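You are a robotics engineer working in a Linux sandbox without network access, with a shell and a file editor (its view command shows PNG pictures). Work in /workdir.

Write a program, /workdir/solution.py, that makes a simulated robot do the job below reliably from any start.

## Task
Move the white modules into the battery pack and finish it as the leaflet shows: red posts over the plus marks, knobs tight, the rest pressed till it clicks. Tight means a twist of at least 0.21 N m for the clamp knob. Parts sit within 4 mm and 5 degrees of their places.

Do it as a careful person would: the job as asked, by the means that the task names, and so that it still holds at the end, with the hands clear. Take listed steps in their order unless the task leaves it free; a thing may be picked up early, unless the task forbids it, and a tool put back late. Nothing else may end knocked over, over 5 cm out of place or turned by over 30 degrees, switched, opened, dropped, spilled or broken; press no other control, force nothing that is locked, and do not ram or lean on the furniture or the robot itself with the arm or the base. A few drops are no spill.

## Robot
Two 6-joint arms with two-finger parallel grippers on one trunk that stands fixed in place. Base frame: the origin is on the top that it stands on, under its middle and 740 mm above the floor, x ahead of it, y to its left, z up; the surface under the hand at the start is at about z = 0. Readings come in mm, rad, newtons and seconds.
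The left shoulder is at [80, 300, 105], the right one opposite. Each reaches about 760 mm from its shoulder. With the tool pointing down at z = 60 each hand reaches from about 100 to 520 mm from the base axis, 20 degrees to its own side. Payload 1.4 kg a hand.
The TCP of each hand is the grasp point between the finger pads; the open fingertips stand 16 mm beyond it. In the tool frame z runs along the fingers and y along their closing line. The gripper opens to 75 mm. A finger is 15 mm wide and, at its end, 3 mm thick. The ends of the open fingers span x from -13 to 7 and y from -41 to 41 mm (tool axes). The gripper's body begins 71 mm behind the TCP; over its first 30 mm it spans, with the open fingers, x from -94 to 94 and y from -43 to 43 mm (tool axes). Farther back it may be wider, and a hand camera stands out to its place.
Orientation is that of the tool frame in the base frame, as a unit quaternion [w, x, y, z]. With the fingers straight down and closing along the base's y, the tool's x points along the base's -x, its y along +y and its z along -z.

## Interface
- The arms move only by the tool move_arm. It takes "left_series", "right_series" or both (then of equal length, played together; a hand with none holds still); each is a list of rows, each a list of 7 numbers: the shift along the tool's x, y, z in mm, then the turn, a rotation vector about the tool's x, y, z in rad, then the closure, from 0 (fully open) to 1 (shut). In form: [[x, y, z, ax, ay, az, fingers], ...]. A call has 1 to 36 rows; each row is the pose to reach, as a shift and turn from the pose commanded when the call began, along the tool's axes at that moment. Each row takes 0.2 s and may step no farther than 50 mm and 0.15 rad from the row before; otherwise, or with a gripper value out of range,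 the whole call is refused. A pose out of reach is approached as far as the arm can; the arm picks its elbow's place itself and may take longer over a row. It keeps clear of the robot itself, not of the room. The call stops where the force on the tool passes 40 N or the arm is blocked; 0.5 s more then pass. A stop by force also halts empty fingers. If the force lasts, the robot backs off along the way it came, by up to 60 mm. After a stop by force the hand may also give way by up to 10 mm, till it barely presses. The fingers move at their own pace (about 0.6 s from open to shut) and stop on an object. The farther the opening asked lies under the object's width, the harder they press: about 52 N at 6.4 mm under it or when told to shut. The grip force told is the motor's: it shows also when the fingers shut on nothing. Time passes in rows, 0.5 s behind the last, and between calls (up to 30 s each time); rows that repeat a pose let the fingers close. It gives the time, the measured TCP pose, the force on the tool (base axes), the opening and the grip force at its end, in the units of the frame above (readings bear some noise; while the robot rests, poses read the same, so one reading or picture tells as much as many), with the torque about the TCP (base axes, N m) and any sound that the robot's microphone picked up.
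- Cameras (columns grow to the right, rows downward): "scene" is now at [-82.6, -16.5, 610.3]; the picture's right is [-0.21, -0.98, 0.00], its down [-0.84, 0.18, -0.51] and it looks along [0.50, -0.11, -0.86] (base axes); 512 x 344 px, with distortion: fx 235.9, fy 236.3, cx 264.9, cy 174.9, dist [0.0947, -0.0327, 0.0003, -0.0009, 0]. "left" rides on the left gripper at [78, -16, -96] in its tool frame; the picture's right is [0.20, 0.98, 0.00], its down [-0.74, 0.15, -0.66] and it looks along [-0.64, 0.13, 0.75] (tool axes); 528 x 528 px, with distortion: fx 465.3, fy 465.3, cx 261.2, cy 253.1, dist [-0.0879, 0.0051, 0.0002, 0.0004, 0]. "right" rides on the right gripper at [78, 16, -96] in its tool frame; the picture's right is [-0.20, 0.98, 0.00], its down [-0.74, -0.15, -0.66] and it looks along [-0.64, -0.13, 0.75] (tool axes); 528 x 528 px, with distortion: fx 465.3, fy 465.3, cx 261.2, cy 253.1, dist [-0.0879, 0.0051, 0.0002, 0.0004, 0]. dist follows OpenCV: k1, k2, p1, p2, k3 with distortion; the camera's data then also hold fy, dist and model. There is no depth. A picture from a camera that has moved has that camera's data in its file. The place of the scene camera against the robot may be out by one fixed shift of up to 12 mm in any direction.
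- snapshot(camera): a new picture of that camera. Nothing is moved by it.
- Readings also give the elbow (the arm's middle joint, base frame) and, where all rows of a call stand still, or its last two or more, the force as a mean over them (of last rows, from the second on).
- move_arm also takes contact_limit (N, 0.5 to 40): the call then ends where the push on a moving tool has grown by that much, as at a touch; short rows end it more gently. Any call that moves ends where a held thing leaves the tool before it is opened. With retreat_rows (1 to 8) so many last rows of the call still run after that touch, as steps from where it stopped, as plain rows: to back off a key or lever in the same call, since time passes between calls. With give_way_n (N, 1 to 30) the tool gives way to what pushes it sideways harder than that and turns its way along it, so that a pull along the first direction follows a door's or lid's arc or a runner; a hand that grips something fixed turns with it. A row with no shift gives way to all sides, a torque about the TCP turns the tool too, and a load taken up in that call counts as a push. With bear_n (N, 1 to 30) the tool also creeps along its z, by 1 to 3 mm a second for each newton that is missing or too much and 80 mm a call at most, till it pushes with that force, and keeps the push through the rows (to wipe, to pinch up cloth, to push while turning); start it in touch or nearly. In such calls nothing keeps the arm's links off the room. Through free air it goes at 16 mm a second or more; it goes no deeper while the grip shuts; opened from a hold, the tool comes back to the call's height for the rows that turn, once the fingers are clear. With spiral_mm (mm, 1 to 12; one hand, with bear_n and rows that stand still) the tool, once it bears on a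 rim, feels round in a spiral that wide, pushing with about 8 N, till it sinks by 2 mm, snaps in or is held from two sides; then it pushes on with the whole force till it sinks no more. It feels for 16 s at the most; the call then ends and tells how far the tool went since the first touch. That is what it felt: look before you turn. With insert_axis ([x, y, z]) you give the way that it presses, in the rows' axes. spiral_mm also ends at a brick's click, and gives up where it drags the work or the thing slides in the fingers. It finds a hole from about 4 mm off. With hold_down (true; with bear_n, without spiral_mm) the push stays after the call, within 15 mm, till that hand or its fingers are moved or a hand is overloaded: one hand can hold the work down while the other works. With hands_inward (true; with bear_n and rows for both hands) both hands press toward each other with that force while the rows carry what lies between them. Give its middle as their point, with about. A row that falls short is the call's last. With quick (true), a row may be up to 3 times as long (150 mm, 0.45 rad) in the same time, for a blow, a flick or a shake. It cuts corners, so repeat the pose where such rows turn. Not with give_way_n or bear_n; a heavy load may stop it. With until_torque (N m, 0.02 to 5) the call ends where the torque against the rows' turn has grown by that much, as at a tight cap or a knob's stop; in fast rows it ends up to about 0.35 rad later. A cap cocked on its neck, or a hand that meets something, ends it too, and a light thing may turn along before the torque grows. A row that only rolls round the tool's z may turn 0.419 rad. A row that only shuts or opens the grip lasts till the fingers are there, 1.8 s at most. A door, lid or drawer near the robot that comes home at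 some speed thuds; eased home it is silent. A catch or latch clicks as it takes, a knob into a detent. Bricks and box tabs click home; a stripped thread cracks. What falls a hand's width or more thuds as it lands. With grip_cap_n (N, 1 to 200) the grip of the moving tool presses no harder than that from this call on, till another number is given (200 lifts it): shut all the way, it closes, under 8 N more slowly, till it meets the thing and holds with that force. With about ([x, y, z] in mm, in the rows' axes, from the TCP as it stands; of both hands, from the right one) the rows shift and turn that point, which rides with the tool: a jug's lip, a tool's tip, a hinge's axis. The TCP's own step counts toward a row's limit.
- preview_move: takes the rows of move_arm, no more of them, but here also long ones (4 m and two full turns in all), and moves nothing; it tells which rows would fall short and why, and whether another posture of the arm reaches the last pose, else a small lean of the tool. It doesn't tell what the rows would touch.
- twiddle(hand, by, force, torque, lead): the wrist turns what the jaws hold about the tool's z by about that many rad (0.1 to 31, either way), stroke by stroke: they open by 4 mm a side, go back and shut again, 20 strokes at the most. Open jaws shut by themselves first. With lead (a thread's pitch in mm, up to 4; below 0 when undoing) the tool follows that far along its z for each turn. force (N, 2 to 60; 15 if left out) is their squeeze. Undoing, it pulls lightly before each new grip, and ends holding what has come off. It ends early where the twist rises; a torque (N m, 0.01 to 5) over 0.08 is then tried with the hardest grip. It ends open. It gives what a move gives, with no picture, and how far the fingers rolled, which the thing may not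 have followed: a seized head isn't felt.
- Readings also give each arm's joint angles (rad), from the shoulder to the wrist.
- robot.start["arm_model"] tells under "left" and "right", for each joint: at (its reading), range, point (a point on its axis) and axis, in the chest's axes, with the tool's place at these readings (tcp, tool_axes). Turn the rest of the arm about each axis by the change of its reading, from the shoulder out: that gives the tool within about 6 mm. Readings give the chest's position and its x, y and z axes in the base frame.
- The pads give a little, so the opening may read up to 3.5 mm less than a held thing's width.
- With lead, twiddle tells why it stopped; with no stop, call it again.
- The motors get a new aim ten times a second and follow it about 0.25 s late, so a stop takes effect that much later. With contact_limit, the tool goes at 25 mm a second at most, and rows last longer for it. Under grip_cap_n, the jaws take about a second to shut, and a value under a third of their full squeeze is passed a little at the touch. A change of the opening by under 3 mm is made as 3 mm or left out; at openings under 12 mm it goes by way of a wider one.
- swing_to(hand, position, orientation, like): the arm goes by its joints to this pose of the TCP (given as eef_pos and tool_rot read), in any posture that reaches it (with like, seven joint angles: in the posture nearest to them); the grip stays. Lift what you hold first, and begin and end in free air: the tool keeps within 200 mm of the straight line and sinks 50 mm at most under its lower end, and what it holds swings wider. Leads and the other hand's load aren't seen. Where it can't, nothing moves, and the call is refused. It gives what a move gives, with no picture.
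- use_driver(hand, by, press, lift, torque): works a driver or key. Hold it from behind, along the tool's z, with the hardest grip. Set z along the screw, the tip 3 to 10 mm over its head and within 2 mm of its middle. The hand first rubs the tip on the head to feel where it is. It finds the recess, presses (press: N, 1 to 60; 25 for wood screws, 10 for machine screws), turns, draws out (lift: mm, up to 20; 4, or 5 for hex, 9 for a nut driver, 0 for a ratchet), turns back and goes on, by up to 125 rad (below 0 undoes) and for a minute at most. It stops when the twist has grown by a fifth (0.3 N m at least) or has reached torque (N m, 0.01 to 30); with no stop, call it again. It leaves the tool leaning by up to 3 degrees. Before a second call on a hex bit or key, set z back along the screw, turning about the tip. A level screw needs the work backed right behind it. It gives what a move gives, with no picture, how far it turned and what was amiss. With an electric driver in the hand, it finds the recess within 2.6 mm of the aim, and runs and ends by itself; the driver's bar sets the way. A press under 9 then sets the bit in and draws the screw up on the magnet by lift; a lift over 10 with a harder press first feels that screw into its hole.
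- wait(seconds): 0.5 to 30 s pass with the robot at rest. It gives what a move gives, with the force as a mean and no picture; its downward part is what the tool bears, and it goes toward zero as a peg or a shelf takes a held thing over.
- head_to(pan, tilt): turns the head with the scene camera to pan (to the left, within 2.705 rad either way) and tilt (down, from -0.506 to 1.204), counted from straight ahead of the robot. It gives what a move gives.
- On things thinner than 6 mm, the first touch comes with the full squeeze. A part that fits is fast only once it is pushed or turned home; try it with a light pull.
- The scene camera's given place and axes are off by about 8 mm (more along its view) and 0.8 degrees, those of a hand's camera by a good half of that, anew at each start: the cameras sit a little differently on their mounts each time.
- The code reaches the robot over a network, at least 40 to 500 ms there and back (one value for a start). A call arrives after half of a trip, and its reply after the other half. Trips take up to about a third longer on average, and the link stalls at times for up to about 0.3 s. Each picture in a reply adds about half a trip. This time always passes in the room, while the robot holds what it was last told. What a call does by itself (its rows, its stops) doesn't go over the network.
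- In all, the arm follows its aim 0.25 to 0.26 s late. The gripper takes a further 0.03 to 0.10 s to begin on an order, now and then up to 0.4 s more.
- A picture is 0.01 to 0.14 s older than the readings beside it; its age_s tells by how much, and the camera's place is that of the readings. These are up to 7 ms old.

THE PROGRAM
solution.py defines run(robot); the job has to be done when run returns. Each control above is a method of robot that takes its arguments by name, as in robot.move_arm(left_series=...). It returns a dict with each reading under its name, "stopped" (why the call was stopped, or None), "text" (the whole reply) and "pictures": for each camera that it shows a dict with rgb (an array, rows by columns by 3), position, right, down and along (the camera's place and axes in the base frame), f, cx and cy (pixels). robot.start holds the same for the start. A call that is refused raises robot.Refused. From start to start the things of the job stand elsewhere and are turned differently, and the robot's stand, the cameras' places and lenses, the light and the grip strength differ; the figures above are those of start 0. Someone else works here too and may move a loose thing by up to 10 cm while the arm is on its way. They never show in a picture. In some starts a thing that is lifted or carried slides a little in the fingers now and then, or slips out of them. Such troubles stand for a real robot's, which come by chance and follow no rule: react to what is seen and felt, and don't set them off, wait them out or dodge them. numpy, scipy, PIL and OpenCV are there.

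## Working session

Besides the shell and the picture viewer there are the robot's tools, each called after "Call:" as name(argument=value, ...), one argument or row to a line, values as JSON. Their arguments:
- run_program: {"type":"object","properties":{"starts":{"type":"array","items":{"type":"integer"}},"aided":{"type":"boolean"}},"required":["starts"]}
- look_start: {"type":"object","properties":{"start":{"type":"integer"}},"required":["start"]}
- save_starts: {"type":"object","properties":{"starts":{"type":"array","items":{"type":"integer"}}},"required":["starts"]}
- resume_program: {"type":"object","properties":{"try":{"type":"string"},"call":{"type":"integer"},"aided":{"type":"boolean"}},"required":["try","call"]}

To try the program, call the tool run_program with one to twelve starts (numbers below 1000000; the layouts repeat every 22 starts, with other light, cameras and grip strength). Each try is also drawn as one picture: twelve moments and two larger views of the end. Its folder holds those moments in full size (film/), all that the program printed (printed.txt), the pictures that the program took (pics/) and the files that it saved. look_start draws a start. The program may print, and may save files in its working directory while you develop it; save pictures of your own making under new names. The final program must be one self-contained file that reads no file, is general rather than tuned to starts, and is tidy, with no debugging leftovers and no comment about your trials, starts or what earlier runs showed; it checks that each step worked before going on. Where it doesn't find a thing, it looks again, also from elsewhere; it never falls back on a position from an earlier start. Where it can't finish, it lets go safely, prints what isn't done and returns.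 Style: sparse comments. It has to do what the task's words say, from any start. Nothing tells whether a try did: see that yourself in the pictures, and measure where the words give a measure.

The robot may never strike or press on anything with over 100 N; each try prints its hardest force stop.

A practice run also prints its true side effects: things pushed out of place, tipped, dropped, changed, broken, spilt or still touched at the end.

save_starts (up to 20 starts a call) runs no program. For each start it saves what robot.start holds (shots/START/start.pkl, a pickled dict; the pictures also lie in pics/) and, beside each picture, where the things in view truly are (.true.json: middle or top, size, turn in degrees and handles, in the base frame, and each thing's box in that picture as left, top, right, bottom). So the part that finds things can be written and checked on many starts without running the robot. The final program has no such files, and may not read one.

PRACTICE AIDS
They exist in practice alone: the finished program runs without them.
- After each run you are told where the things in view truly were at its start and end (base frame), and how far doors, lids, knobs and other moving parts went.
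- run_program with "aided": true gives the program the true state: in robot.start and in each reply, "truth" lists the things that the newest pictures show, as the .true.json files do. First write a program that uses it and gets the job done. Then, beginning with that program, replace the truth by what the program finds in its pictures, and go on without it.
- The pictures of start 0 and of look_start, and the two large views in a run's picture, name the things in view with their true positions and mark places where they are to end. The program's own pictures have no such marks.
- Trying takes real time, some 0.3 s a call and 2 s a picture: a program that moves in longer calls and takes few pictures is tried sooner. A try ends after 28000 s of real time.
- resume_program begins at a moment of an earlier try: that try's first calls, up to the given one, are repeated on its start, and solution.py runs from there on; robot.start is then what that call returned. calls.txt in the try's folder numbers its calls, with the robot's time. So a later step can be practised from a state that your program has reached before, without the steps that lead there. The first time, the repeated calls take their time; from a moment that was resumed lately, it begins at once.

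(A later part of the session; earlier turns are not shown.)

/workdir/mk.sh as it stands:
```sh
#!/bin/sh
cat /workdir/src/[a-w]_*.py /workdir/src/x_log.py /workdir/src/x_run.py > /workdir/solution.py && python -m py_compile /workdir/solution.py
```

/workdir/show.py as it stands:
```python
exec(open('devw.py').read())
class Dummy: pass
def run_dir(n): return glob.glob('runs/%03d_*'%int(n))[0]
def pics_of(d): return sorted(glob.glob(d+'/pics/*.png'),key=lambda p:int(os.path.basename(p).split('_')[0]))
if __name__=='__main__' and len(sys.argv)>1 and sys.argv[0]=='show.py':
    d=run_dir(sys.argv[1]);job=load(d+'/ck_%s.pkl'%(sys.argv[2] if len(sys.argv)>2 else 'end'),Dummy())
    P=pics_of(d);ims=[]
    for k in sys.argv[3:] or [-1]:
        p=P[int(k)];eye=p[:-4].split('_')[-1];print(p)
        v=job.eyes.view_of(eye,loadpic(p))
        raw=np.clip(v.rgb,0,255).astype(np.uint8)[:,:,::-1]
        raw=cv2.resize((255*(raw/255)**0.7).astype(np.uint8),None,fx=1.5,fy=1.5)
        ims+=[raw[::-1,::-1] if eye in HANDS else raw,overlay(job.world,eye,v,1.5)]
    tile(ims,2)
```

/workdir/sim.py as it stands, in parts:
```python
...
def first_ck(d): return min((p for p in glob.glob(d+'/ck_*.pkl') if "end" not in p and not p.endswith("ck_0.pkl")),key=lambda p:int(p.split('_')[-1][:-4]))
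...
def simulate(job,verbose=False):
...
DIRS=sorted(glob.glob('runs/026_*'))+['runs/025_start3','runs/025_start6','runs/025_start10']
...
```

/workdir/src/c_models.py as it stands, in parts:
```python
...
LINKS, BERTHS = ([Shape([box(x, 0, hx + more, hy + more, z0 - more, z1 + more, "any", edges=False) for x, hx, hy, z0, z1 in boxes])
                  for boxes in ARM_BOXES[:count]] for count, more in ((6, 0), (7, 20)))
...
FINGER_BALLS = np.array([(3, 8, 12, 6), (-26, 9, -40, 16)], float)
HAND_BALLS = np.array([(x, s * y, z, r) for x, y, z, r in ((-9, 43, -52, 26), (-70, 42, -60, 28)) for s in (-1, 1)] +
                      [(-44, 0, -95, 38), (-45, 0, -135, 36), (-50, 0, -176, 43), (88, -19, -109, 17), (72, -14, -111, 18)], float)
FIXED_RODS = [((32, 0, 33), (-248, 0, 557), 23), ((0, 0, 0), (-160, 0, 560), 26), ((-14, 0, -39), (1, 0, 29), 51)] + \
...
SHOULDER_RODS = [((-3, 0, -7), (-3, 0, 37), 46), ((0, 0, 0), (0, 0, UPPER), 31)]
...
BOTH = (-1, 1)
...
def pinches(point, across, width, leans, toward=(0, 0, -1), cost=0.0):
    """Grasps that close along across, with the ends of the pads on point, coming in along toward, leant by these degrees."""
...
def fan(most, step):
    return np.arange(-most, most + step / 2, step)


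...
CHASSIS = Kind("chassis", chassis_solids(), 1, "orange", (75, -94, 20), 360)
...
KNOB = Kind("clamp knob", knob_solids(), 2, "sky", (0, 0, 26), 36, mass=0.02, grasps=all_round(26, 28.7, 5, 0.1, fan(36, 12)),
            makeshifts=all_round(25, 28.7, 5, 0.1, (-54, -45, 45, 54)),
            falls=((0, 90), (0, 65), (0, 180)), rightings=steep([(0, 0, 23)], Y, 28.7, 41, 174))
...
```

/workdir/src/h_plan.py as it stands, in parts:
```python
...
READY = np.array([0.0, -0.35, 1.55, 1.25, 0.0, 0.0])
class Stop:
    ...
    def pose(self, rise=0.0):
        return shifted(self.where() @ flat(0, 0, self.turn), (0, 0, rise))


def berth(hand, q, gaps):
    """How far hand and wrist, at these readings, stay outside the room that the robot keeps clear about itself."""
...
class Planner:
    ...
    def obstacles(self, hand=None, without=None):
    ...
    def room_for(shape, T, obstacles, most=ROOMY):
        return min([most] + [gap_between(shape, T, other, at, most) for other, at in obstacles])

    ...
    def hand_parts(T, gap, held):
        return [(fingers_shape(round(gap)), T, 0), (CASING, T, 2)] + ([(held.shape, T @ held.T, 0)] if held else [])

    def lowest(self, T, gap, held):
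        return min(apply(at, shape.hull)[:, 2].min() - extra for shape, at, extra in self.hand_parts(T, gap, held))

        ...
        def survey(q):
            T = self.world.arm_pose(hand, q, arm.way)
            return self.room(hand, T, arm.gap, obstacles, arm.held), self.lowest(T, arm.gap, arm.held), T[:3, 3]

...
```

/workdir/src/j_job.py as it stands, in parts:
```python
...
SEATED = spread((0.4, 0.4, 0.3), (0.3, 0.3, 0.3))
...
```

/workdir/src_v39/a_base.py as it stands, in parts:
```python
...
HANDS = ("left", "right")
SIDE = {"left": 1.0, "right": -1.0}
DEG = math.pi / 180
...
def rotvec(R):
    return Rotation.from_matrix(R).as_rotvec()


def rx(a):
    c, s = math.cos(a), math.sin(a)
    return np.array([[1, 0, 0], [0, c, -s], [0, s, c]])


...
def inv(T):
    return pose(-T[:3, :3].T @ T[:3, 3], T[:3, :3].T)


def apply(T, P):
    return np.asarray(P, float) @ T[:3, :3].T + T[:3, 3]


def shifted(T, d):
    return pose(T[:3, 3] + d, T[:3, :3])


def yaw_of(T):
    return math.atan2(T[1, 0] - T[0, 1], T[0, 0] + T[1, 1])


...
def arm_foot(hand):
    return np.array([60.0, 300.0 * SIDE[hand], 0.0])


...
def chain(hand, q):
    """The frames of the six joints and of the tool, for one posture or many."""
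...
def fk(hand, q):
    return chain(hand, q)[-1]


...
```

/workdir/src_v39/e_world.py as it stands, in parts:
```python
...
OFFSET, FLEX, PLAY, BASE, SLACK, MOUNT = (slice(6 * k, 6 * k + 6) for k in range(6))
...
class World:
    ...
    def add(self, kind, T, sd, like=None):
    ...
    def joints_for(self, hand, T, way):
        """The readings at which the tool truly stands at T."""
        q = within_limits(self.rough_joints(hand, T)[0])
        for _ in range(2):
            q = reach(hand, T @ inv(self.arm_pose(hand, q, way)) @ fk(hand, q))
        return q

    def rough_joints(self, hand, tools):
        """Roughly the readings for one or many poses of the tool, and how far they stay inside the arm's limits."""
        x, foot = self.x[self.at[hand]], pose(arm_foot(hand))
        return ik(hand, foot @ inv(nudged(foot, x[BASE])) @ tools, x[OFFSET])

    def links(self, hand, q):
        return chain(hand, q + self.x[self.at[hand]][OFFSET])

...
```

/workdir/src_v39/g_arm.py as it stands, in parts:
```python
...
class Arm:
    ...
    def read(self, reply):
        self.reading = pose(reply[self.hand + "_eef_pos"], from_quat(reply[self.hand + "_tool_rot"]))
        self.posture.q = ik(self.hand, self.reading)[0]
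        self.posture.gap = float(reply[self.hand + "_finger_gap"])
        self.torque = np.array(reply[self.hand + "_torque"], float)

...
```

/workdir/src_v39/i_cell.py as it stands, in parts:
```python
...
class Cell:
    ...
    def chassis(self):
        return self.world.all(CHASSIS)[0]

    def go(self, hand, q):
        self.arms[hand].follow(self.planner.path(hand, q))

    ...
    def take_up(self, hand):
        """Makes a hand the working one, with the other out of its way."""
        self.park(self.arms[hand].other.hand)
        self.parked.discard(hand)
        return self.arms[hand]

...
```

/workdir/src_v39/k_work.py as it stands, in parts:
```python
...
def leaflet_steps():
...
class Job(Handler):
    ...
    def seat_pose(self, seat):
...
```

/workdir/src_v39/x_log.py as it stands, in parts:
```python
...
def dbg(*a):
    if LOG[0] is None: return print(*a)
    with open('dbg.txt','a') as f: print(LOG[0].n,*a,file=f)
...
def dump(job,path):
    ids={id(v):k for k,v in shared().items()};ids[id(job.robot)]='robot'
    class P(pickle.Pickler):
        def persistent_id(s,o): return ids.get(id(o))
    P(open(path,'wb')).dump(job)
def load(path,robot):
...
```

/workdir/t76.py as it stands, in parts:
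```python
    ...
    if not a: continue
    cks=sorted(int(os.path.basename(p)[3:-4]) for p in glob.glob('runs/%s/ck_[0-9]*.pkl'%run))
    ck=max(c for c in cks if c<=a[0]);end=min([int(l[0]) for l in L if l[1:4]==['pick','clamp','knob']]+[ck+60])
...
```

```bash
cd /workdir; export OMP_NUM_THREADS=1 OPENBLAS_NUM_THREADS=1; python - <<'EOF'
import glob,re
best={}
for d in sorted(glob.glob('runs/0[23]*_start*')):
    n=int(d.split('start')[-1]);cks=[int(p.split('_')[-1][:-4]) for p in glob.glob(d+'/ck_[0-9]*.pkl')]
    cks=[c for c in cks if c>0]
    if cks and min(cks)<90: best[n%22]=d
print(sorted(best.items()),[k for k in range(22) if k not in best])
s=open('sim.py').read()
s=re.sub(r"DIRS=.*\n","DIRS=%r\n"%[best[k] for k in sorted(best)],s,1)
open('sim.py','w').write(s)
EOF
(python sim.py 0 > s0.txt 2>&1 &  python sim.py 1 > s1.txt 2>&1; wait); cat s0.txt s1.txt | sed 's/missing \[\]//' | cut -c1-260
```

```text
[(0, 'runs/039_start110'), (1, 'runs/036_start89'), (2, 'runs/035_start68'), (3, 'runs/034_start47'), (4, 'runs/037_start26'), (5, 'runs/036_start93'), (6, 'runs/036_start94'), (7, 'runs/034_start51'), (8, 'runs/037_start30'), (9, 'runs/034_start53'), (10, 'runs/037_start10'), (11, 'runs/026_start33'), (12, 'runs/026_start34'), (13, 'runs/036_start101'), (14, 'runs/035_start80'), (15, 'runs/036_start103'), (16, 'runs/039_start104'), (17, 'runs/039_start105'), (18, 'runs/039_start106'), (19, 'runs/026_start41'), (20, 'runs/039_start108'), (21, 'runs/039_start109')] []
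110  modu 0R 0L 1L 7LtR | spac 0R 0R 0R 0R 1R | fram 1R | knob 1R 4RtL | link 1R 1R 9*RtR | cap 0R | cap 0R | moni 8LuR | plug 8LsL 7s
68  modu 0L 0L 3LtL 3L | spac 1L 2L 2L 3RtL 4RtL | fram 1L | knob 1L 4RtL | link 0L 1L 4RtL | cap 2R | cap 3RtL | moni 8LuL | plug 10LtL 11s
26  modu 0L 0L 2L 4LtR | spac 0R 0R 0R 1R 1R | fram 1R | knob 1R 4RtL | link 0R 0R 1R | cap 1R | cap 0R | moni 11LtLsL | plug 5L 7s
94  modu 0L 0L 1L 4LtL | spac 1R 1R 1L 2R 3RtL | fram 1L | knob 1R 2L | link 1R 1R 3R | cap 0L | cap 0L | moni 8LuL | plug 11LtLsL 7s
30 missing ['clamp knob'] modu 0L 0L 1L 4LtR | spac 0R 0R 0R 1R 2R | fram 1R | knob 0R | link 0R 1R 5RtR | cap 0R | cap 0R | moni 8RtL | plug 3L 5s
10  modu 0L 0L 0L 3LtR | spac 0R 0R 0R 1R 1R | fram 1R | knob 1R 5RtL | link 0R 1R 1R | cap 1R | cap 0R | moni 8LuR | plug 11LtLsL 7s
34  modu 0R 0R 3LtR 3LtR | spac 0R 0R 0R 1R 1R | fram 1R | knob 1R 1R | link 0R 1R 1R | cap 0R | cap 1R | moni 12LtR | plug 14LtLuR 16s
80  modu 0L 0L 0L drag0/119 5LtL | spac 0L 1L 2L 3RtL 4L | fram 1L | knob 3RtL 4RtL | link 0L 0L 4L | cap 0L | cap 4RtL | moni 21*LtLsL | plug 8LuL 9s
104  modu 0L 0L 0L drag0/119 8*LtL | spac 1R 2L 2R 2L 3RtL | fram 1L | knob 3RtL 4R | link 0L 2R 3RtL | cap 0R | cap 3RtL | moni 8LuL | plug 5L 5s
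106  modu 0L 2L 3LtR 3LtR | spac 0R 0R 0R 0R 1R | fram 1R | knob 1R 4RtL | link 1R 1R 2R | cap 1R | cap 1R | moni 8LtL | plug 13LtLuR 14s
108 missing ['cooling spacer', 'black cap'] modu 0L 0L 0L 1L | spac 1R 1R 1R 3R | fram 1L | knob 1R 4RtL | link 1L 1R 4RtL | cap 0R | cap  | moni 2L | plug 8LtR 5s
89  modu 0R 0R 3LtR 5LtR | spac 0R 0R 1R 1R 1R | fram 2R | knob 1R 5R | link 1R 1R 1R | cap 0R | cap 0R | moni 11*LuR | plug 17*LtRuR 13s
47  modu 0L 0L 3LtL 3LtR | spac 0R 1R 1R 3RtL 3RtL | fram 1L | knob 0L 4RtR | link 1R 1R 4RtL | cap 1R | cap 1R | moni 12*LtR | plug 5L 5s
93  modu 0L 0L 0L 3L | spac 0R 0R 0R 1R 2R | fram 1L | knob 0R 4RtL | link 1R 4RtR 7*RtL | cap 2R | cap 1R | moni 6LsL | plug 7LtL 5s
51 missing ['module'] modu 0L 0L 4LtL | spac 1R 1R 2R 3RtL 3RtL | fram 1L | knob 0R 1L | link 1R 1R 1L | cap 3RtL | cap 1R | moni 14LtRuL | plug 10LuL 9s
53  modu 0L 0L 3L 3LtR | spac 1R 1R 2R 3RtL 3RtL | fram 1L | knob 0L 1R | link 1R 1R 4L | cap 0R | cap 2R | moni 13*LtR | plug 8LtL 9s
33 missing ['busbar link'] modu 0L 1L 4LtL 11*LtL | spac 1R 2R 2R 2L 3RtL | fram 1L | knob 1L 8RtR | link 1L 1L | cap 1R | cap 0L | moni 11LtLsL | plug 6L 7s
101  modu 0L 0L 4LtL 5LtL | spac 1R 2L 2L 2R 2L | fram 1L | knob 1L 9RtR | link 0L 1L 2R | cap 0L | cap 1L | moni 9LuL | plug 8LtR 8s
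103  modu 0L 0L 0L 5LtL | spac 1L 2L 3RtL 3RtL 3RtL | fram 1L | knob 3RtL 4RtL | link 1L 1L 1L | cap 1R | cap 0L | moni 12LtLsL | plug 18*LtLsL 10s
105  modu 0L 0L 0L 4LtR | spac 0R 0R 1R 3R 3RtL | fram 2L | knob 0R 4RtL | link 1L 2R 2L | cap 0R | cap 1R | moni 9LtL | plug 8LtL 7s
41  modu 0L 0L 0L 11*LtL | spac 0L 1L 1L 4RtL 4RtL | fram 1L | knob 3L 4RtL | link 1L 4RtL 8*LtL | cap 1R | cap 0L | moni NONE(191,570,11) | plug 15*LtL 8s
109 missing ['module'] modu 0L 0L 0L | spac 2L 2L 2L 3RtL 3RtL | fram 1L | knob 0L 3L | link 1L 1L 3RtL | cap 0L | cap 3RtL | moni 12LtLsL | plug 29*LtL 14s<stdin>:9: DeprecationWarning: 'count' is passed as positional argument
```

```bash
cd /workdir; export OMP_NUM_THREADS=1 OPENBLAS_NUM_THREADS=1; cat > t46.py <<'EOF'
import sys;A=sys.argv[1:];sys.argv=['x']
exec(open('sim.py').read())
def HOOK(job,t,free):
    P=job.planner;W=job.world;obs=P.obstacles(without=t);T0=job.seat_pose(free[0]);print(T0[:3,3],yaw_of(T0)/DEG,job.chassis.T[:3,3]);
    G=[(x,z,a,s,g,'Y') for x in (-25,-20,-10,0,10,20,25) for z in (30,36,41,45) for a in fan(84,4) for s,g in enumerate(pinches((x,0,z),Y,21.8,[a]))]+[(0,z,a,s,g,'X') for z in (32,42) for a in fan(66,6) for s,g in enumerate(pinches((0,0,z),X,56.4,[a]))]
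    for h in HANDS:
        rows=[]
        for x,z,a,s,g,ax in G:
            T=T0@g.T;q,m=W.rough_joints(h,T);gap=g.width+7
            if m>0.0:
                b=berth(h,q[None],gap)[0];fr=W.links(h,q)
                r=[P.room_for(sh,at,obs,30)-e for sh,at,e in P.hand_parts(T,gap,None)]+[min(P.room_for(sh,at,obs,38)-8 for sh,at in list(zip(LINKS,fr))[2:]),P.lowest(T,gap,None)]
                U=shifted(T,(0,0,15));qu,mu=W.rough_joints(h,U)
                rows.append((min(b-3,*r),min(r),h,ax,x,z,a,s,round(float(m),2),round(float(mu),2),'berth %.0f %.0f'%(b,berth(h,qu[None],gap)[0]),np.array(r).round(0),(q/DEG).round()))
        for r in sorted(rows,key=lambda r:-r[0])[:9]: print('%.1f'%r[0],*r[2:])
        print(' ignoring berth')
        for r in sorted(rows,key=lambda r:-r[1]-0.3*r[0])[:5]: print('%.1f'%r[0],*r[2:])
    raise SystemExit
for d in DIRS:
    if d.split('start')[-1] in A: simulate(load(first_ck(d),Dummy()))
EOF
python t46.py 41
```

```text
[157.87 306.27  11.6 ] -87.59626786104499 [254.98 235.26   0.1 ]
2.8 left Y -25 41 48.0 1 0.12 0.06 berth 6 4 [ 9. 11. 16. 25.] [ 62.  13. 133.  81.  23. -17.]
2.3 left Y -25 45 52.0 1 0.09 0.02 berth 5 5 [ 8. 11. 16. 20.] [ 63.  17. 132.  83.  23. -15.]
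2.2 left Y -25 45 48.0 1 0.11 0.04 berth 5 3 [ 9. 11. 18. 29.] [ 62.  13. 133.  82.  23. -17.]
1.6 left Y -25 36 48.0 1 0.14 0.08 berth 5 4 [ 9. 11. 14. 20.] [ 62.  14. 134.  80.  23. -17.]
1.5 left Y -25 41 52.0 1 0.1 0.04 berth 5 5 [ 8. 11. 15. 16.] [ 63.  17. 132.  82.  23. -15.]
1.3 left Y -25 30 44.0 1 0.19 0.12 berth 4 3 [ 8. 11. 13. 22.] [ 61.  11. 135.  77.  22. -19.]
1.1 left Y -25 45 56.0 1 0.07 0.01 berth 4 6 [ 8. 11. 14. 12.] [ 63.  21. 131.  84.  24. -13.]
1.1 left Y -25 36 44.0 1 0.16 0.09 berth 4 2 [10. 11. 16. 28.] [ 61.  10. 135.  79.  22. -19.]
0.8 left Y -25 36 52.0 1 0.13 0.06 berth 4 6 [ 7. 11. 12. 11.] [ 63.  18. 133.  81.  23. -15.]
 ignoring berth
-7.6 left Y -25 45 32.0 1 0.17 0.1 berth -5 -3 [13. 13. 22. 48.] [ 57.  -4. 136.  78.  18. -26.]
-0.1 left Y -25 45 44.0 1 0.12 0.05 berth 3 2 [12. 11. 20. 37.] [ 61.   8. 134.  81.  22. -19.]
-10.2 left Y -25 45 28.0 1 0.18 0.11 berth -7 -5 [14. 16. 22. 49.] [ 56.  -8. 137.  78.  17. -29.]
-2.3 left Y -25 41 40.0 1 0.16 0.09 berth 1 0 [11. 11. 19. 42.] [ 60.   5. 135.  79.  20. -21.]
-2.5 left Y -25 45 40.0 1 0.14 0.07 berth 0 0 [13. 11. 22. 46.] [ 60.   4. 135.  80.  20. -21.]
-17.0 right Y 25 45 -72.0 1 0.65 0.65 berth -11 -11 [  2. -16.   5. -17.] [ 78.  33. 106. -34. -16.  -4.]
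-18.3 right Y 20 45 -72.0 1 0.64 0.63 berth -15 -15 [  2. -15.   7. -17.] [ 78.  34. 104. -33. -16.  -4.]
-19.7 right Y 25 45 -68.0 1 0.62 0.61 berth -17 -17 [  2. -16.   9.  -7.] [ 78.  33. 102. -26. -16.  -5.]
-19.7 right Y 25 41 -68.0 1 0.62 0.61 berth -17 -17 [  2. -15.   9. -11.] [ 78.  34. 102. -26. -16.  -5.]
-19.8 right Y 25 36 -68.0 1 0.63 0.62 berth -17 -17 [ -2. -16.   7. -16.] [ 78.  34. 103. -27. -16.  -5.]
-21.0 right Y 25 41 -72.0 1 0.66 0.65 berth -11 -11 [ -1. -15.   4. -21.] [ 78.  34. 106. -34. -16.  -4.]
-21.1 right Y 20 41 -72.0 1 0.64 0.64 berth -15 -15 [ -0. -16.   5. -21.] [ 78.  35. 105. -34. -16.  -4.]
-22.1 right Y 25 30 -68.0 1 0.63 0.62 berth -17 -17 [ -3. -16.   5. -22.] [ 78.  35. 103. -28. -16.  -5.]
-23.7 right Y 20 45 -68.0 1 0.61 0.6 berth -21 -20 [  2. -14.   9.  -7.] [ 78.  34. 101. -25. -15.  -5.]
 ignoring berth
-44.5 right Y 10 45 -36.0 1 0.01 -0.1 berth -42 -41 [ 8.  2. 30. 48.] [ 80.  60.  32.  50. -10. -10.]
-44.6 right Y 10 41 -36.0 1 0.02 -0.06 berth -42 -41 [ 7.  2. 30. 44.] [ 80.  60.  34.  48. -10. -10.]
-44.6 right Y 10 36 -36.0 1 0.04 -0.02 berth -42 -41 [ 4. -0. 27. 39.] [ 80.  59.  36.  47. -10. -10.]
-46.8 right Y 25 30 -32.0 1 0.02 -0.05 berth -44 -44 [ 3. -1. 26. 33.] [ 80.  60.  34.  52.  -9. -10.]
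-47.1 right Y 20 45 -36.0 1 0.09 0.04 berth -44 -44 [ 8. -1. 30. 48.] [ 80.  55.  42.  45. -10. -10.]
```

```bash
cd /workdir; export OMP_NUM_THREADS=1 OPENBLAS_NUM_THREADS=1; head -5 runs/038_start19/dbg.txt | cut -c1-150; cat runs/038_start19/printed.txt | head; ls runs | grep -E "start(19|41|63|85)$"; cat > t81.py <<'EOF'
import sys;A=sys.argv[1:];sys.argv=['x']
exec(open('sim.py').read())
def parts(hand,q,gap):
    frames=chain(hand,q);T=frames[-1];sh=frames[1];column=arm_foot(hand)*(1,-1,1)
    fingers=np.vstack([FINGER_BALLS*(1,s,1,1) for s in BOTH]);balls=np.vstack([fingers,HAND_BALLS*(1,SIDE[hand],1,1)])
    P=apply(T,balls[:,:3]);P[:4]+=np.sign(fingers[:,1:2])*gap/2*T[:3,1];out=[]
    for nm,points,rods in (('fix',P,FIXED_RODS),('sh',apply(inv(sh),P),SHOULDER_RODS)):
        for j,(a,b,r) in enumerate(rods):
            al=np.subtract(b,a);off=points-a-np.clip((points-a)@al/(al@al),0,1)[...,None]*al
            d=np.linalg.norm(off,axis=-1)-balls[:,3]-r
            out+=[(round(d[i],1),nm,j,tuple(balls[i]),P[i].round()) for i in range(len(d))]
    return sorted(out,key=lambda o:o[0])[:4]
for q in ([62,13,133,81,23,-17],[61,8,134,81,22,-19],[63,21,131,84,24,-13],[57,-4,136,78,18,-26]):
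    print(q)
    for o in parts('left',np.array(q)*DEG,29): print('  ',*o)
EOF
python t81.py 2>&1 | sed 's/np.float64//g'; ls t4[0-9].py t5[0-4].py; grep -l "bound" t*.py exp*.py
```

```text
026_start41
031_start41
038_start19
[62, 13, 133, 81, 23, -17]
   7.6 sh 0 ((-9.0), (43.0), (-52.0), (26.0)) [119. 376.  96.]
   8.1 fix 4 ((-70.0), (42.0), (-60.0), (28.0)) [121. 421.  54.]
   19.7 sh 1 ((-9.0), (43.0), (-52.0), (26.0)) [119. 376.  96.]
   21.0 fix 4 ((-9.0), (43.0), (-52.0), (26.0)) [119. 376.  96.]
[61, 8, 134, 81, 22, -19]
   2.5 sh 0 ((-9.0), (43.0), (-52.0), (26.0)) [117. 371. 103.]
   9.3 fix 4 ((-70.0), (42.0), (-60.0), (28.0)) [120. 419.  63.]
   14.6 sh 1 ((-9.0), (43.0), (-52.0), (26.0)) [117. 371. 103.]
   25.0 sh 0 ((3.0), (8.0), (12.0), (6.0)) [139. 316.  69.]
[63, 21, 131, 84, 24, -13]
   5.2 fix 4 ((-70.0), (42.0), (-60.0), (28.0)) [121. 419.  44.]
   10.6 sh 0 ((-9.0), (43.0), (-52.0), (26.0)) [119. 381.  92.]
   18.0 fix 4 ((-9.0), (43.0), (-52.0), (26.0)) [119. 381.  92.]
   22.6 sh 1 ((-9.0), (43.0), (-52.0), (26.0)) [119. 381.  92.]
[57, -4, 136, 78, 18, -26]
   -2.3 sh 0 ((-9.0), (43.0), (-52.0), (26.0)) [117. 364. 110.]
   9.8 sh 1 ((-9.0), (43.0), (-52.0), (26.0)) [117. 364. 110.]
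   18.9 fix 4 ((-70.0), (42.0), (-60.0), (28.0)) [121. 419.  82.]
   23.9 sh 0 ((3.0), (8.0), (12.0), (6.0)) [138. 318.  64.]
t40.py
t41.py
t42.py
t43.py
t44.py
t45.py
t46.py
t47.py
t48.py
t49.py
t50.py
t51.py
t52.py
t53.py
t54.py
t33.py
t34.py
t35.pyhead: cannot open 'runs/038_start19/dbg.txt' for reading: No such file or directory
cat: runs/038_start19/printed.txt: No such file or directory
```

```bash
cd /workdir; cat > exp4.py <<'EOF'
job.survey()
dump(job,'ck_%d.pkl'%robot.n)
EOF
echo '{"exp":"exp4.py"}' > cfg.json; ./mk.sh
```

```text
(no output)
```

Call:
run_program(
  starts=[19,63,85,1009],
  aided=true,
)

```text
start 19: the program ran to its end; ended at 146 s after 50 calls; force stops 0; side effects: none; picture: runs/041_start19/film.png
truly, at the start (base frame, mm): pack chassis middle [227.0, 240.0, 42.0], turned -87.0 degrees; pack module middle [115.0, 504.0, 36.0], turned 86.0 degrees; pack module middle [58.0, 624.0, 36.0], turned 112.0 degrees; pack module middle [369.0, 480.0, 36.0], turned -102.0 degrees; cooling spacer middle [376.0, 18.0, 47.0], turned -95.0 degrees; cooling spacer middle [372.0, -25.0, 47.0], turned -95.0 degrees; cooling spacer middle [368.0, -69.0, 47.0], turned -95.0 degrees; cooling spacer middle [365.0, -113.0, 47.0], turned -95.0 degrees; cooling spacer middle [361.0, -157.0, 47.0], turned -95.0 degrees; clamp frame middle [388.0, 246.0, 18.0], turned -92.0 degrees; clamp knob middle [250.0, -171.0, 15.0], turned -180.0 degrees; clamp knob middle [-2.0, -99.0, 15.0], turned 113.0 degrees; busbar link middle [288.0, -287.0, 9.0], turned 46.0 degrees; busbar link middle [-9.0, 142.0, 9.0], turned 95.0 degrees; busbar link middle [212.0, -57.0, 9.0], turned -34.0 degrees; terminal cap middle [80.0, -89.0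, 11.0], turned 77.0 degrees
truly, at the end (base frame, mm): pack chassis middle [227.0, 240.0, 42.0], turned -87.0 degrees; pack module middle [115.0, 504.0, 36.0], turned 86.0 degrees; pack module middle [58.0, 624.0, 36.0], turned 112.0 degrees; pack module middle [369.0, 480.0, 36.0], turned -102.0 degrees; cooling spacer middle [376.0, 18.0, 47.0], turned -95.0 degrees; cooling spacer middle [372.0, -25.0, 47.0], turned -95.0 degrees; cooling spacer middle [368.0, -69.0, 47.0], turned -95.0 degrees; cooling spacer middle [365.0, -113.0, 47.0], turned -95.0 degrees; cooling spacer middle [361.0, -157.0, 47.0], turned -95.0 degrees; clamp frame middle [388.0, 246.0, 18.0], turned -92.0 degrees; clamp knob middle [250.0, -171.0, 15.0], turned -180.0 degrees; clamp knob middle [-2.0, -99.0, 15.0], turned 113.0 degrees; busbar link middle [288.0, -287.0, 9.0], turned 46.0 degrees; busbar link middle [-9.0, 142.0, 9.0], turned 95.0 degrees; busbar link middle [212.0, -57.0, 9.0], turned -34.0 degrees; terminal cap middle [80.0, -89.0, 11.0], turned 77.0 degrees
50 calls 113s {'move_arm': 47, 'head_to': 8, 'snapshot': 15}

start 63: the program ran to its end; ended at 183 s after 56 calls; force stops 0; side effects: none; picture: runs/041_start63/film.png
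truly, at the start (base frame, mm): pack chassis middle [227.0, 240.0, 42.0], turned -87.0 degrees; pack module middle [115.0, 504.0, 36.0], turned 86.0 degrees; pack module middle [58.0, 624.0, 36.0], turned 112.0 degrees; pack module middle [369.0, 480.0, 36.0], turned -102.0 degrees; cooling spacer middle [376.0, 18.0, 47.0], turned -95.0 degrees; cooling spacer middle [372.0, -25.0, 47.0], turned -95.0 degrees; cooling spacer middle [368.0, -69.0, 47.0], turned -95.0 degrees; cooling spacer middle [365.0, -113.0, 47.0], turned -95.0 degrees; cooling spacer middle [361.0, -157.0, 47.0], turned -95.0 degrees; clamp frame middle [388.0, 246.0, 18.0], turned -92.0 degrees; clamp knob middle [250.0, -171.0, 15.0], turned -180.0 degrees; clamp knob middle [-2.0, -99.0, 15.0], turned 113.0 degrees; busbar link middle [288.0, -287.0, 9.0], turned 46.0 degrees; busbar link middle [-9.0, 142.0, 9.0], turned 95.0 degrees; busbar link middle [212.0, -57.0, 9.0], turned -34.0 degrees; terminal cap middle [80.0, -89.0, 11.0], turned 77.0 degrees
truly, at the end (base frame, mm): pack chassis middle [227.0, 240.0, 42.0], turned -87.0 degrees; pack module middle [469.0, 629.0, 36.0], turned -139.0 degrees; cooling spacer middle [376.0, 18.0, 47.0], turned -95.0 degrees; cooling spacer middle [372.0, -25.0, 47.0], turned -95.0 degrees; cooling spacer middle [368.0, -69.0, 47.0], turned -95.0 degrees; cooling spacer middle [365.0, -113.0, 47.0], turned -95.0 degrees; cooling spacer middle [361.0, -157.0, 47.0], turned -95.0 degrees; clamp frame middle [388.0, 246.0, 18.0], turned -92.0 degrees; clamp knob middle [250.0, -171.0, 15.0], turned -180.0 degrees; clamp knob middle [-2.0, -99.0, 15.0], turned 113.0 degrees; busbar link middle [288.0, -287.0, 9.0], turned 46.0 degrees; busbar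 link middle [-9.0, 142.0, 9.0], turned 95.0 degrees; busbar link middle [212.0, -57.0, 9.0], turned -34.0 degrees; terminal cap middle [80.0, -89.0, 11.0], turned 77.0 degrees; terminal cap middle [514.0, -40.0, 11.0], turned 70.0 degrees; leaflet middle [555.0, 286.0, 133.0], turned -91.0 degrees
56 calls 128s {'move_arm': 58, 'head_to': 8, 'snapshot': 17}

start 85: the program ran to its end; ended at 155 s after 49 calls; force stops 0; side effects: none; picture: runs/041_start85/film.png
truly, at the start (base frame, mm): pack chassis middle [227.0, 240.0, 42.0], turned -87.0 degrees; pack module middle [115.0, 504.0, 36.0], turned 86.0 degrees; pack module middle [58.0, 624.0, 36.0], turned 112.0 degrees; pack module middle [369.0, 480.0, 36.0], turned -102.0 degrees; cooling spacer middle [376.0, 18.0, 47.0], turned -95.0 degrees; cooling spacer middle [372.0, -25.0, 47.0], turned -95.0 degrees; cooling spacer middle [368.0, -69.0, 47.0], turned -95.0 degrees; cooling spacer middle [365.0, -113.0, 47.0], turned -95.0 degrees; cooling spacer middle [361.0, -157.0, 47.0], turned -95.0 degrees; clamp frame middle [388.0, 246.0, 18.0], turned -92.0 degrees; clamp knob middle [250.0, -171.0, 15.0], turned -180.0 degrees; clamp knob middle [-2.0, -99.0, 15.0], turned 113.0 degrees; busbar link middle [288.0, -287.0, 9.0], turned 46.0 degrees; busbar link middle [-9.0, 142.0, 9.0], turned 95.0 degrees; busbar link middle [212.0, -57.0, 9.0], turned -34.0 degrees; terminal cap middle [80.0, -89.0, 11.0], turned 77.0 degrees
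truly, at the end (base frame, mm): pack chassis middle [227.0, 240.0, 42.0], turned -87.0 degrees; pack module middle [58.0, 624.0, 36.0], turned 112.0 degrees; pack module middle [369.0, 480.0, 36.0], turned -102.0 degrees; cooling spacer middle [376.0, 18.0, 47.0], turned -95.0 degrees; cooling spacer middle [372.0, -25.0, 47.0], turned -95.0 degrees; cooling spacer middle [368.0, -69.0, 47.0], turned -95.0 degrees; cooling spacer middle [365.0, -113.0, 47.0], turned -95.0 degrees; cooling spacer middle [361.0, -157.0, 47.0], turned -95.0 degrees; clamp frame middle [388.0, 246.0, 18.0], turned -92.0 degrees; clamp knob middle [250.0, -171.0, 15.0], turned -180.0 degrees; clamp knob middle [-2.0, -99.0, 15.0], turned 113.0 degrees; busbar link middle [288.0, -287.0, 9.0], turned 46.0 degrees; busbar link middle [-9.0, 142.0, 9.0], turned 95.0 degrees; busbar link middle [212.0, -57.0, 9.0], turned -34.0 degrees; terminal cap middle [80.0, -89.0, 11.0], turned 77.0 degrees; terminal cap middle [514.0, -40.0, 11.0], turned 70.0 degrees
49 calls 115s {'move_arm': 49, 'head_to': 10, 'snapshot': 14}

start 1009: the program ran to its end; ended at 175 s after 56 calls; force stops 0; side effects: none; picture: runs/041_start1009/film.png
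truly, at the start (base frame, mm): pack chassis middle [227.0, 240.0, 42.0], turned -87.0 degrees; pack module middle [115.0, 504.0, 36.0], turned 86.0 degrees; pack module middle [58.0, 624.0, 36.0], turned 112.0 degrees; pack module middle [369.0, 480.0, 36.0], turned -102.0 degrees; cooling spacer middle [376.0, 18.0, 47.0], turned -95.0 degrees; cooling spacer middle [372.0, -25.0, 47.0], turned -95.0 degrees; cooling spacer middle [368.0, -69.0, 47.0], turned -95.0 degrees; cooling spacer middle [365.0, -113.0, 47.0], turned -95.0 degrees; cooling spacer middle [361.0, -157.0, 47.0], turned -95.0 degrees; clamp frame middle [388.0, 246.0, 18.0], turned -92.0 degrees; clamp knob middle [250.0, -171.0, 15.0], turned -180.0 degrees; clamp knob middle [-2.0, -99.0, 15.0], turned 113.0 degrees; busbar link middle [288.0, -287.0, 9.0], turned 46.0 degrees; busbar link middle [-9.0, 142.0, 9.0], turned 95.0 degrees; busbar link middle [212.0, -57.0, 9.0], turned -34.0 degrees; terminal cap middle [80.0, -89.0, 11.0], turned 77.0 degrees
truly, at the end (base frame, mm): pack chassis middle [227.0, 240.0, 42.0], turned -87.0 degrees; pack module middle [115.0, 504.0, 36.0], turned 86.0 degrees; pack module middle [58.0, 624.0, 36.0], turned 112.0 degrees; pack module middle [369.0, 480.0, 36.0], turned -102.0 degrees; pack module middle [469.0, 629.0, 36.0], turned -139.0 degrees; cooling spacer middle [376.0, 18.0, 47.0], turned -95.0 degrees; cooling spacer middle [372.0, -25.0, 47.0], turned -95.0 degrees; cooling spacer middle [368.0, -69.0, 47.0], turned -95.0 degrees; cooling spacer middle [365.0, -113.0, 47.0], turned -95.0 degrees; cooling spacer middle [361.0, -157.0, 47.0], turned -95.0 degrees; clamp frame middle [388.0, 246.0, 18.0], turned -92.0 degrees; clamp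 knob middle [250.0, -171.0, 15.0], turned -180.0 degrees; clamp knob middle [-2.0, -99.0, 15.0], turned 113.0 degrees; busbar link middle [288.0, -287.0, 9.0], turned 46.0 degrees; busbar link middle [-9.0, 142.0, 9.0], turned 95.0 degrees; busbar link middle [212.0, -57.0, 9.0], turned -34.0 degrees
56 calls 126s {'move_arm': 59, 'head_to': 8, 'snapshot': 17}
```

```bash
cd /workdir; echo '{}' > cfg.json; export OMP_NUM_THREADS=1 OPENBLAS_NUM_THREADS=1; cat > t82.py <<'EOF'
import sys;A=sys.argv[1:];sys.argv=['x']
exec(open('sim.py').read())
for d in sorted(glob.glob('runs/041_*'))+['runs/026_start41','runs/031_start41']:
    job=load(first_ck(d),Dummy());P=job.planner;W=job.world;job.steps=leaflet_steps()
    for seats in job.steps[:7]:
        for s in seats:
            t=W.add(s.kind,job.seat_pose(s),SEATED) if 0 else None
    obs=[(CHASSIS.shape,job.chassis.T)]+[(s.kind.shape,job.chassis.T@s.local@pose((0,0,-6.5*(s.kind is KNOB)))) for seats in job.steps[:7] for s in seats]
    T0=job.chassis.T@job.steps[7][0].local;h='left';print(d,T0[:3,3],W.x[W.at[h]][OFFSET]/DEG)
    for tilt in (0,4):
        rows=[]
        for x in (-25,-22):
          for z in (24,28,32,36,41):
            for a in np.arange(36,60,2):
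                g=pinches((x,0,z),Y,21.8,[a])[1];T=T0@pose(R=rx(-tilt*DEG))@g.T
                q,m=W.rough_joints(h,np.array([shifted(T,(0,0,r)) for r in (0,8,15,28)]));b=berth(h,q,29);fr=W.links(h,q[0])
                r=min([P.room_for(sh,at,obs,30)-2.5*e for sh,at,e in P.hand_parts(T,29,None)]+[P.lowest(T,29,None)])
                rows.append((min(b[:3].min(),r+2,m[2]*150),x,z,a,m.round(2),b.round(),round(r)))
        for r in sorted(rows,key=lambda r:-r[0])[:2]: print('  tilt',tilt,'%.1f'%r[0],*r[1:])
EOF
python t82.py
```

```text
runs/041_start1009 [161.36 306.39  11.88] [-1.38  0.25 -0.36 -3.88 -0.31 -5.88]
  tilt 0 4.0 -25 41 50 [ 0.11  0.08  0.04 -0.01] [4. 5. 4. 2.] 8
  tilt 0 3.6 -25 36 48 [0.14 0.11 0.07 0.02] [4. 5. 4. 2.] 8
  tilt 4 5.1 -25 28 44 [0.18 0.14 0.11 0.06] [5. 6. 5. 4.] 3
  tilt 4 5.1 -25 36 46 [0.14 0.1  0.07 0.01] [7. 6. 5. 4.] 3
runs/041_start19 [162.48 306.68  11.96] [-0.73  0.39 -0.38 -3.7   0.19 -5.04]
  tilt 0 6.0 -25 41 50 [ 0.11  0.08  0.05 -0.01] [6. 7. 6. 4.] 8
  tilt 0 5.6 -25 36 48 [0.14 0.11 0.08 0.02] [6. 7. 6. 4.] 8
  tilt 4 5.2 -22 32 48 [0.15 0.11 0.08 0.03] [5. 7. 7. 5.] 3
  tilt 4 5.2 -25 32 48 [0.14 0.11 0.08 0.02] [7. 9. 9. 7.] 3
runs/041_start63 [156.07 306.63  11.88] [-1.04 -0.22 -0.45 -3.1  -0.08 -5.74]
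  tilt 0 4.7 -25 41 48 [0.13 0.09 0.06 0.  ] [5. 6. 5. 3.] 8
  tilt 0 4.4 -25 36 46 [0.16 0.12 0.09 0.03] [4. 5. 4. 3.] 8
  tilt 4 5.2 -25 32 48 [0.15 0.12 0.09 0.03] [5. 7. 8. 6.] 3
  tilt 4 5.1 -25 28 44 [0.19 0.15 0.12 0.06] [6. 8. 7. 5.] 3
runs/041_start85 [151.47 307.82  11.74] [-0.9  -0.11 -0.07 -3.55 -0.36 -5.82]
  tilt 0 4.3 -25 41 50 [0.13 0.09 0.06 0.  ] [4. 6. 5. 3.] 8
  tilt 0 4.2 -25 41 48 [0.14 0.1  0.07 0.01] [5. 5. 4. 3.] 8
  tilt 4 5.2 -25 32 48 [0.16 0.13 0.1  0.04] [5. 7. 8. 6.] 3
  tilt 4 5.1 -25 28 44 [0.2  0.16 0.13 0.07] [5. 7. 6. 5.] 3
runs/026_start41 [157.87 306.27  11.6 ] [-0.62  0.6  -0.73 -3.31 -0.34 -5.3 ]
  tilt 0 4.5 -25 41 52 [ 0.1   0.07  0.04 -0.02] [5. 6. 5. 3.] 8
  tilt 0 4.4 -25 41 50 [ 0.11  0.08  0.05 -0.01] [5. 6. 4. 3.] 8
  tilt 4 5.2 -25 32 48 [0.15 0.11 0.08 0.03] [6. 8. 7. 5.] 3
  tilt 4 5.1 -25 28 44 [0.18 0.15 0.12 0.06] [6. 7. 6. 4.] 3Traceback (most recent call last):
  File "/workdir/t82.py", line 4, in <module>
    job=load(first_ck(d),Dummy());P=job.planner;W=job.world;job.steps=leaflet_steps()
             ~~~~~~~~^^^
  File "<string>", line 4, in first_ck
ValueError: min() iterable argument is empty
```

```bash
cd /workdir; cat > exp4.py <<'EOF'
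h='left';T0=job.chassis.T@job.steps[7][0].local;arm=job.take_up(h);W=job.world
arm.closure=1-22/75
job.go(h,READY);
for z,a,rise in ((36,46,0),(36,46,14),(36,40,5),(41,54,0)):
    T=shifted(T0@pinches((-25,0,z),Y,21.8,[a])[1].T,(0,0,rise));out=[]
    for dx in range(0,30,2):
        q=arm.joints_for(shifted(T,(-dx,0,0)));D=inv(arm.command)@fk(h,q)
        r=robot.preview_move(left_series=[[*D[:3,3].tolist(),*rotvec(D[:3,:3]).tolist(),arm.closure]])
        bad=[str(v)[:120] for k,v in r.items() if 'reach' in k or 'short' in str(v)]
        if dx==0: dbg(r['text'][:300])
        out.append((dx,round(float(berth(h,q[None],22)[0]),1),bad[:1]))
        if bad and dx>4 and out[-2][2]: break
    dbg(z,a,rise,out)
EOF
echo '{"exp":"exp4.py","from":["041_start19",50]}' > cfg.json; cat t33.py | head -30; grep -l preview exp*.py x_explore_old.py; grep -n -A12 "preview_move" exp*.py | head -40
```

```text
import pickle,re,collections
exec(open('devw.py').read())
o=pickle.load(open('runs/x027_start39/probe.pkl','rb'))
c=collections.Counter(re.sub(r'(N, )+N','N',re.sub(r'-?[\d.]+','N',t))[:110] for p,_,t in o)
for k,v in c.most_common(6): print(v,k)
B=[];OK=[]
for p,cl,t in o:
    m=re.search(r'fall short: row ([\d, ]+) \(row (\d+): (.*?); short by ([\d.]+) mm',t)
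    if not m: OK.append((p[-1],cl));continue
    rows=[int(v) for v in m.group(1).split(',')]
    if rows[0]>8 and 'body' in m.group(3): B.append((p[rows[0]-2],p[rows[0]-1],cl,float(m.group(4)),int(m.group(2))-rows[0],len(rows)))
print(len(B),len(OK),collections.Counter((b[3],b[4]) for b in B).most_common(12))
for p,_,t in o[:4]: print(len(p),t[:330])
pickle.dump((B,OK),open('bound.pkl','wb'))
exp2.py
exp3.py
exp4.py
exp2.py:30:    try: r=robot.robot.preview_move(left_series=[row(fk(hand,x),c) for x in path])
exp2.py-31-    except robot.Refused as e: print(e);continue
exp2.py-32-    out.append((np.array(path),c,r['text']));n+=1
exp2.py-33-pickle.dump(out,open('probe.pkl','wb'))
--
exp3.py:38:    try: r=robot.robot.preview_move(right_series=[row(fk(hand,x),c) for x in path])
exp3.py-39-    except robot.Refused as e: print(e);continue
exp3.py-40-    out.append((np.array(path),c,r['text']));n+=1
exp3.py-41-pickle.dump((L.posture.q,out),open('probe.pkl','wb'))
--
exp4.py:8:        r=robot.preview_move(left_series=[[*D[:3,3].tolist(),*rotvec(D[:3,:3]).tolist(),arm.closure]])
exp4.py-9-        bad=[str(v)[:120] for k,v in r.items() if 'reach' in k or 'short' in str(v)]
exp4.py-10-        if dx==0: dbg(r['text'][:300])
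exp4.py-11-        out.append((dx,round(float(berth(h,q[None],22)[0]),1),bad[:1]))
exp4.py-12-        if bad and dx>4 and out[-2][2]: break
exp4.py-13-    dbg(z,a,rise,out)
```

Call:
resume_program(
  try="041_start19",
  call=50,
  aided=true,
)

```text
start 19: the program ran to its end; ended at 153 s after 17 calls; force stops 0; side effects: none; picture: runs/042_start19/film.png
truly, at the start (base frame, mm): pack chassis middle [227.0, 240.0, 42.0], turned -87.0 degrees; pack module middle [115.0, 504.0, 36.0], turned 86.0 degrees; pack module middle [58.0, 624.0, 36.0], turned 112.0 degrees; pack module middle [369.0, 480.0, 36.0], turned -102.0 degrees; cooling spacer middle [376.0, 18.0, 47.0], turned -95.0 degrees; cooling spacer middle [372.0, -25.0, 47.0], turned -95.0 degrees; cooling spacer middle [368.0, -69.0, 47.0], turned -95.0 degrees; cooling spacer middle [365.0, -113.0, 47.0], turned -95.0 degrees; cooling spacer middle [361.0, -157.0, 47.0], turned -95.0 degrees; clamp frame middle [388.0, 246.0, 18.0], turned -92.0 degrees; clamp knob middle [250.0, -171.0, 15.0], turned -180.0 degrees; clamp knob middle [-2.0, -99.0, 15.0], turned 113.0 degrees; busbar link middle [288.0, -287.0, 9.0], turned 46.0 degrees; busbar link middle [-9.0, 142.0, 9.0], turned 95.0 degrees; busbar link middle [212.0, -57.0, 9.0], turned -34.0 degrees; terminal cap middle [80.0, -89.0, 11.0], turned 77.0 degrees
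truly, at the end (base frame, mm): pack chassis middle [227.0, 240.0, 42.0], turned -87.0 degrees; pack module middle [115.0, 504.0, 36.0], turned 86.0 degrees; pack module middle [58.0, 624.0, 36.0], turned 112.0 degrees; pack module middle [369.0, 480.0, 36.0], turned -102.0 degrees; cooling spacer middle [376.0, 18.0, 47.0], turned -95.0 degrees; cooling spacer middle [372.0, -25.0, 47.0], turned -95.0 degrees; cooling spacer middle [368.0, -69.0, 47.0], turned -95.0 degrees; cooling spacer middle [365.0, -113.0, 47.0], turned -95.0 degrees; cooling spacer middle [361.0, -157.0, 47.0], turned -95.0 degrees; clamp frame middle [388.0, 246.0, 18.0], turned -92.0 degrees; clamp knob middle [250.0, -171.0, 15.0], turned -180.0 degrees; clamp knob middle [-2.0, -99.0, 15.0], turned 113.0 degrees; busbar link middle [288.0, -287.0, 9.0], turned 46.0 degrees; busbar link middle [-9.0, 142.0, 9.0], turned 95.0 degrees; busbar link middle [212.0, -57.0, 9.0], turned -34.0 degrees; terminal cap middle [80.0, -89.0, 11.0], turned 77.0 degrees
67 calls 4s {'move_arm': 2, 'preview_move': 1}
```

```bash
cd /workdir; cut -c1-700 runs/042_start19/dbg.txt | grep -v KEYS
```

```text
52 every row is in reach
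55 36 46 0 [(0, 5.8, ['']), (2, 4.3, ['']), (4, 2.7, ['']), (6, 1.2, [''])]
56 every row is in reach
59 36 46 14 [(0, 3.9, ['']), (2, 2.7, ['']), (4, 1.5, ['']), (6, 0.4, [''])]
60 every row is in reach
63 36 40 5 [(0, 1.2, ['']), (2, -0.0, ['']), (4, -1.3, ['']), (6, -2.5, [''])]
64 left hand would fall short: row 1 (row 1: joint 4 at its end (1 is at the shoulder); short by 93.0 mm and 0.768 rad; another posture of the arm reaches the last pose)
67 41 54 0 [(0, 4.9, ['left hand would fall short: row 1 (row 1: joint 4 at its end (1 is at the shoulder); short by 93.0 mm and 0.768 rad; ano']), (2, 3.3, ['left hand would fall short: row 1 (row 1: joint 4 at its end (1 is at the shoulder); short by 99.0 mm and 0.82 rad; anot']), (4, 1.7, ['left hand would fall short: row 1 (row 1: joint 4 at its end (1 is at the shoulder); short by 105.0 mm and 0.855 rad; an']), (6, 0.1, ['left hand would fall short: row 1 (row 1: joint 4 at its end (1 is at the shoulder); short by 112.0 mm and 0.908 rad; an'])]
```

```bash
cd /workdir; cat > exp4.py <<'EOF'
h='left';T0=job.chassis.T@job.steps[7][0].local;arm=job.take_up(h);W=job.world
arm.closure=1-22/75
job.go(h,READY);
for cl in (1-22/75,1.0,1-42/75):
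  for z,a,rise in ((36,46,0),(36,46,14),(36,40,5),(41,54,0),(32,32,5)):
    T=shifted(T0@pinches((-25,0,z),Y,21.8,[a])[1].T,(0,0,rise));out=[]
    q0=arm.joints_for(shifted(T,(12,0,0)));path=[READY+(q0-READY)*s for s in np.linspace(0.2,1,5)]+[arm.joints_for(shifted(T,(-dx,0,0))) for dx in range(-10,30,2)]
    rows=[[*D[:3,3].tolist(),*rotvec(D[:3,:3]).tolist(),cl] for D in (inv(arm.command)@fk(h,q) for q in path)]
    r=robot.preview_move(left_series=rows)
    dbg('%.2f'%cl,z,a,rise,r['text'][:150],berth(h,np.array(path),75*(1-cl))[5::2].round())
EOF
```

```text
(no output)
```

Call:
resume_program(
  try="041_start19",
  call=50,
  aided=true,
)

```text
start 19: the program ran to its end; ended at 153 s after 16 calls; force stops 0; side effects: none; picture: runs/043_start19/film.png
truly, at the start (base frame, mm): pack chassis middle [227.0, 240.0, 42.0], turned -87.0 degrees; pack module middle [115.0, 504.0, 36.0], turned 86.0 degrees; pack module middle [58.0, 624.0, 36.0], turned 112.0 degrees; pack module middle [369.0, 480.0, 36.0], turned -102.0 degrees; cooling spacer middle [376.0, 18.0, 47.0], turned -95.0 degrees; cooling spacer middle [372.0, -25.0, 47.0], turned -95.0 degrees; cooling spacer middle [368.0, -69.0, 47.0], turned -95.0 degrees; cooling spacer middle [365.0, -113.0, 47.0], turned -95.0 degrees; cooling spacer middle [361.0, -157.0, 47.0], turned -95.0 degrees; clamp frame middle [388.0, 246.0, 18.0], turned -92.0 degrees; clamp knob middle [250.0, -171.0, 15.0], turned -180.0 degrees; clamp knob middle [-2.0, -99.0, 15.0], turned 113.0 degrees; busbar link middle [288.0, -287.0, 9.0], turned 46.0 degrees; busbar link middle [-9.0, 142.0, 9.0], turned 95.0 degrees; busbar link middle [212.0, -57.0, 9.0], turned -34.0 degrees; terminal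 cap middle [80.0, -89.0, 11.0], turned 77.0 degrees
truly, at the end (base frame, mm): pack chassis middle [227.0, 240.0, 42.0], turned -87.0 degrees; pack module middle [115.0, 504.0, 36.0], turned 86.0 degrees; pack module middle [58.0, 624.0, 36.0], turned 112.0 degrees; pack module middle [369.0, 480.0, 36.0], turned -102.0 degrees; cooling spacer middle [376.0, 18.0, 47.0], turned -95.0 degrees; cooling spacer middle [372.0, -25.0, 47.0], turned -95.0 degrees; cooling spacer middle [368.0, -69.0, 47.0], turned -95.0 degrees; cooling spacer middle [365.0, -113.0, 47.0], turned -95.0 degrees; cooling spacer middle [361.0, -157.0, 47.0], turned -95.0 degrees; clamp frame middle [388.0, 246.0, 18.0], turned -92.0 degrees; clamp knob middle [250.0, -171.0, 15.0], turned -180.0 degrees; clamp knob middle [-2.0, -99.0, 15.0], turned 113.0 degrees; busbar link middle [288.0, -287.0, 9.0], turned 46.0 degrees; busbar link middle [-9.0, 142.0, 9.0], turned 95.0 degrees; busbar link middle [212.0, -57.0, 9.0], turned -34.0 degrees; terminal cap middle [80.0, -89.0, 11.0], turned 77.0 degrees
66 calls 4s {'move_arm': 2, 'preview_move': 1}
```

```bash
cd /workdir; cut -c1-330 runs/043_start19/dbg.txt | grep -v KEYS
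```

```text
52 0.71 36 46 0 every row is in reach [ 13.  10.   7.   4.   1.  -2.  -5.  -7. -10. -13.]
53 0.71 36 46 14 every row is in reach [10.  8.  5.  3.  0. -2. -4. -6. -8. -9.]
54 0.71 36 40 5 every row is in reach [  8.   5.   3.  -0.  -3.  -5.  -7.  -9. -11. -13.]
55 0.71 41 54 0 every row is in reach [ 13.  10.   7.   3.   0.  -3.  -6.  -9. -12. -14.]
56 0.71 32 32 5 left hand would fall short: row 22, 23, 24, 25 (row 22: the arm would meet the robot's body; short by 4.0 mm and 0.0 rad; no clear posture reaches the [  2.  -0.  -3.  -6.  -9. -11. -14. -16. -18. -20.]
57 1.00 36 46 0 every row is in reach [ 13.  10.   7.   4.   1.  -2.  -5.  -7. -10. -13.]
58 1.00 36 46 14 every row is in reach [10.  8.  5.  3.  0. -2. -4. -6. -8. -9.]
59 1.00 36 40 5 every row is in reach [  8.   5.   3.  -0.  -3.  -5.  -7.  -9. -11. -13.]
60 1.00 41 54 0 every row is in reach [ 13.  10.   7.   3.   0.  -3.  -6.  -9. -12. -14.]
61 1.00 32 32 5 left hand would fall short: row 22, 23, 24, 25 (row 22: the arm would meet the robot's body; short by 4.0 mm and 0.0 rad; no clear posture reaches the [  2.  -0.  -3.  -6.  -9. -11. -14. -16. -18. -20.]
62 0.44 36 46 0 every row is in reach [ 13.  10.   7.   4.   1.  -2.  -5.  -7. -10. -13.]
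63 0.44 36 46 14 every row is in reach [10.  8.  5.  3.  0. -2. -4. -6. -8. -9.]
64 0.44 36 40 5 every row is in reach [  8.   5.   3.  -0.  -3.  -5.  -7.  -9. -11. -13.]
65 0.44 41 54 0 every row is in reach [ 13.  10.   7.   3.   0.  -3.  -6.  -9. -12. -14.]
66 0.44 32 32 5 left hand would fall short: row 22, 23, 24, 25 (row 22: the arm would meet the robot's body; short by 4.0 mm and 0.0 rad; no clear posture reaches the [  2.  -0.  -3.  -6.  -9. -11. -14. -16. -18. -20.]
```

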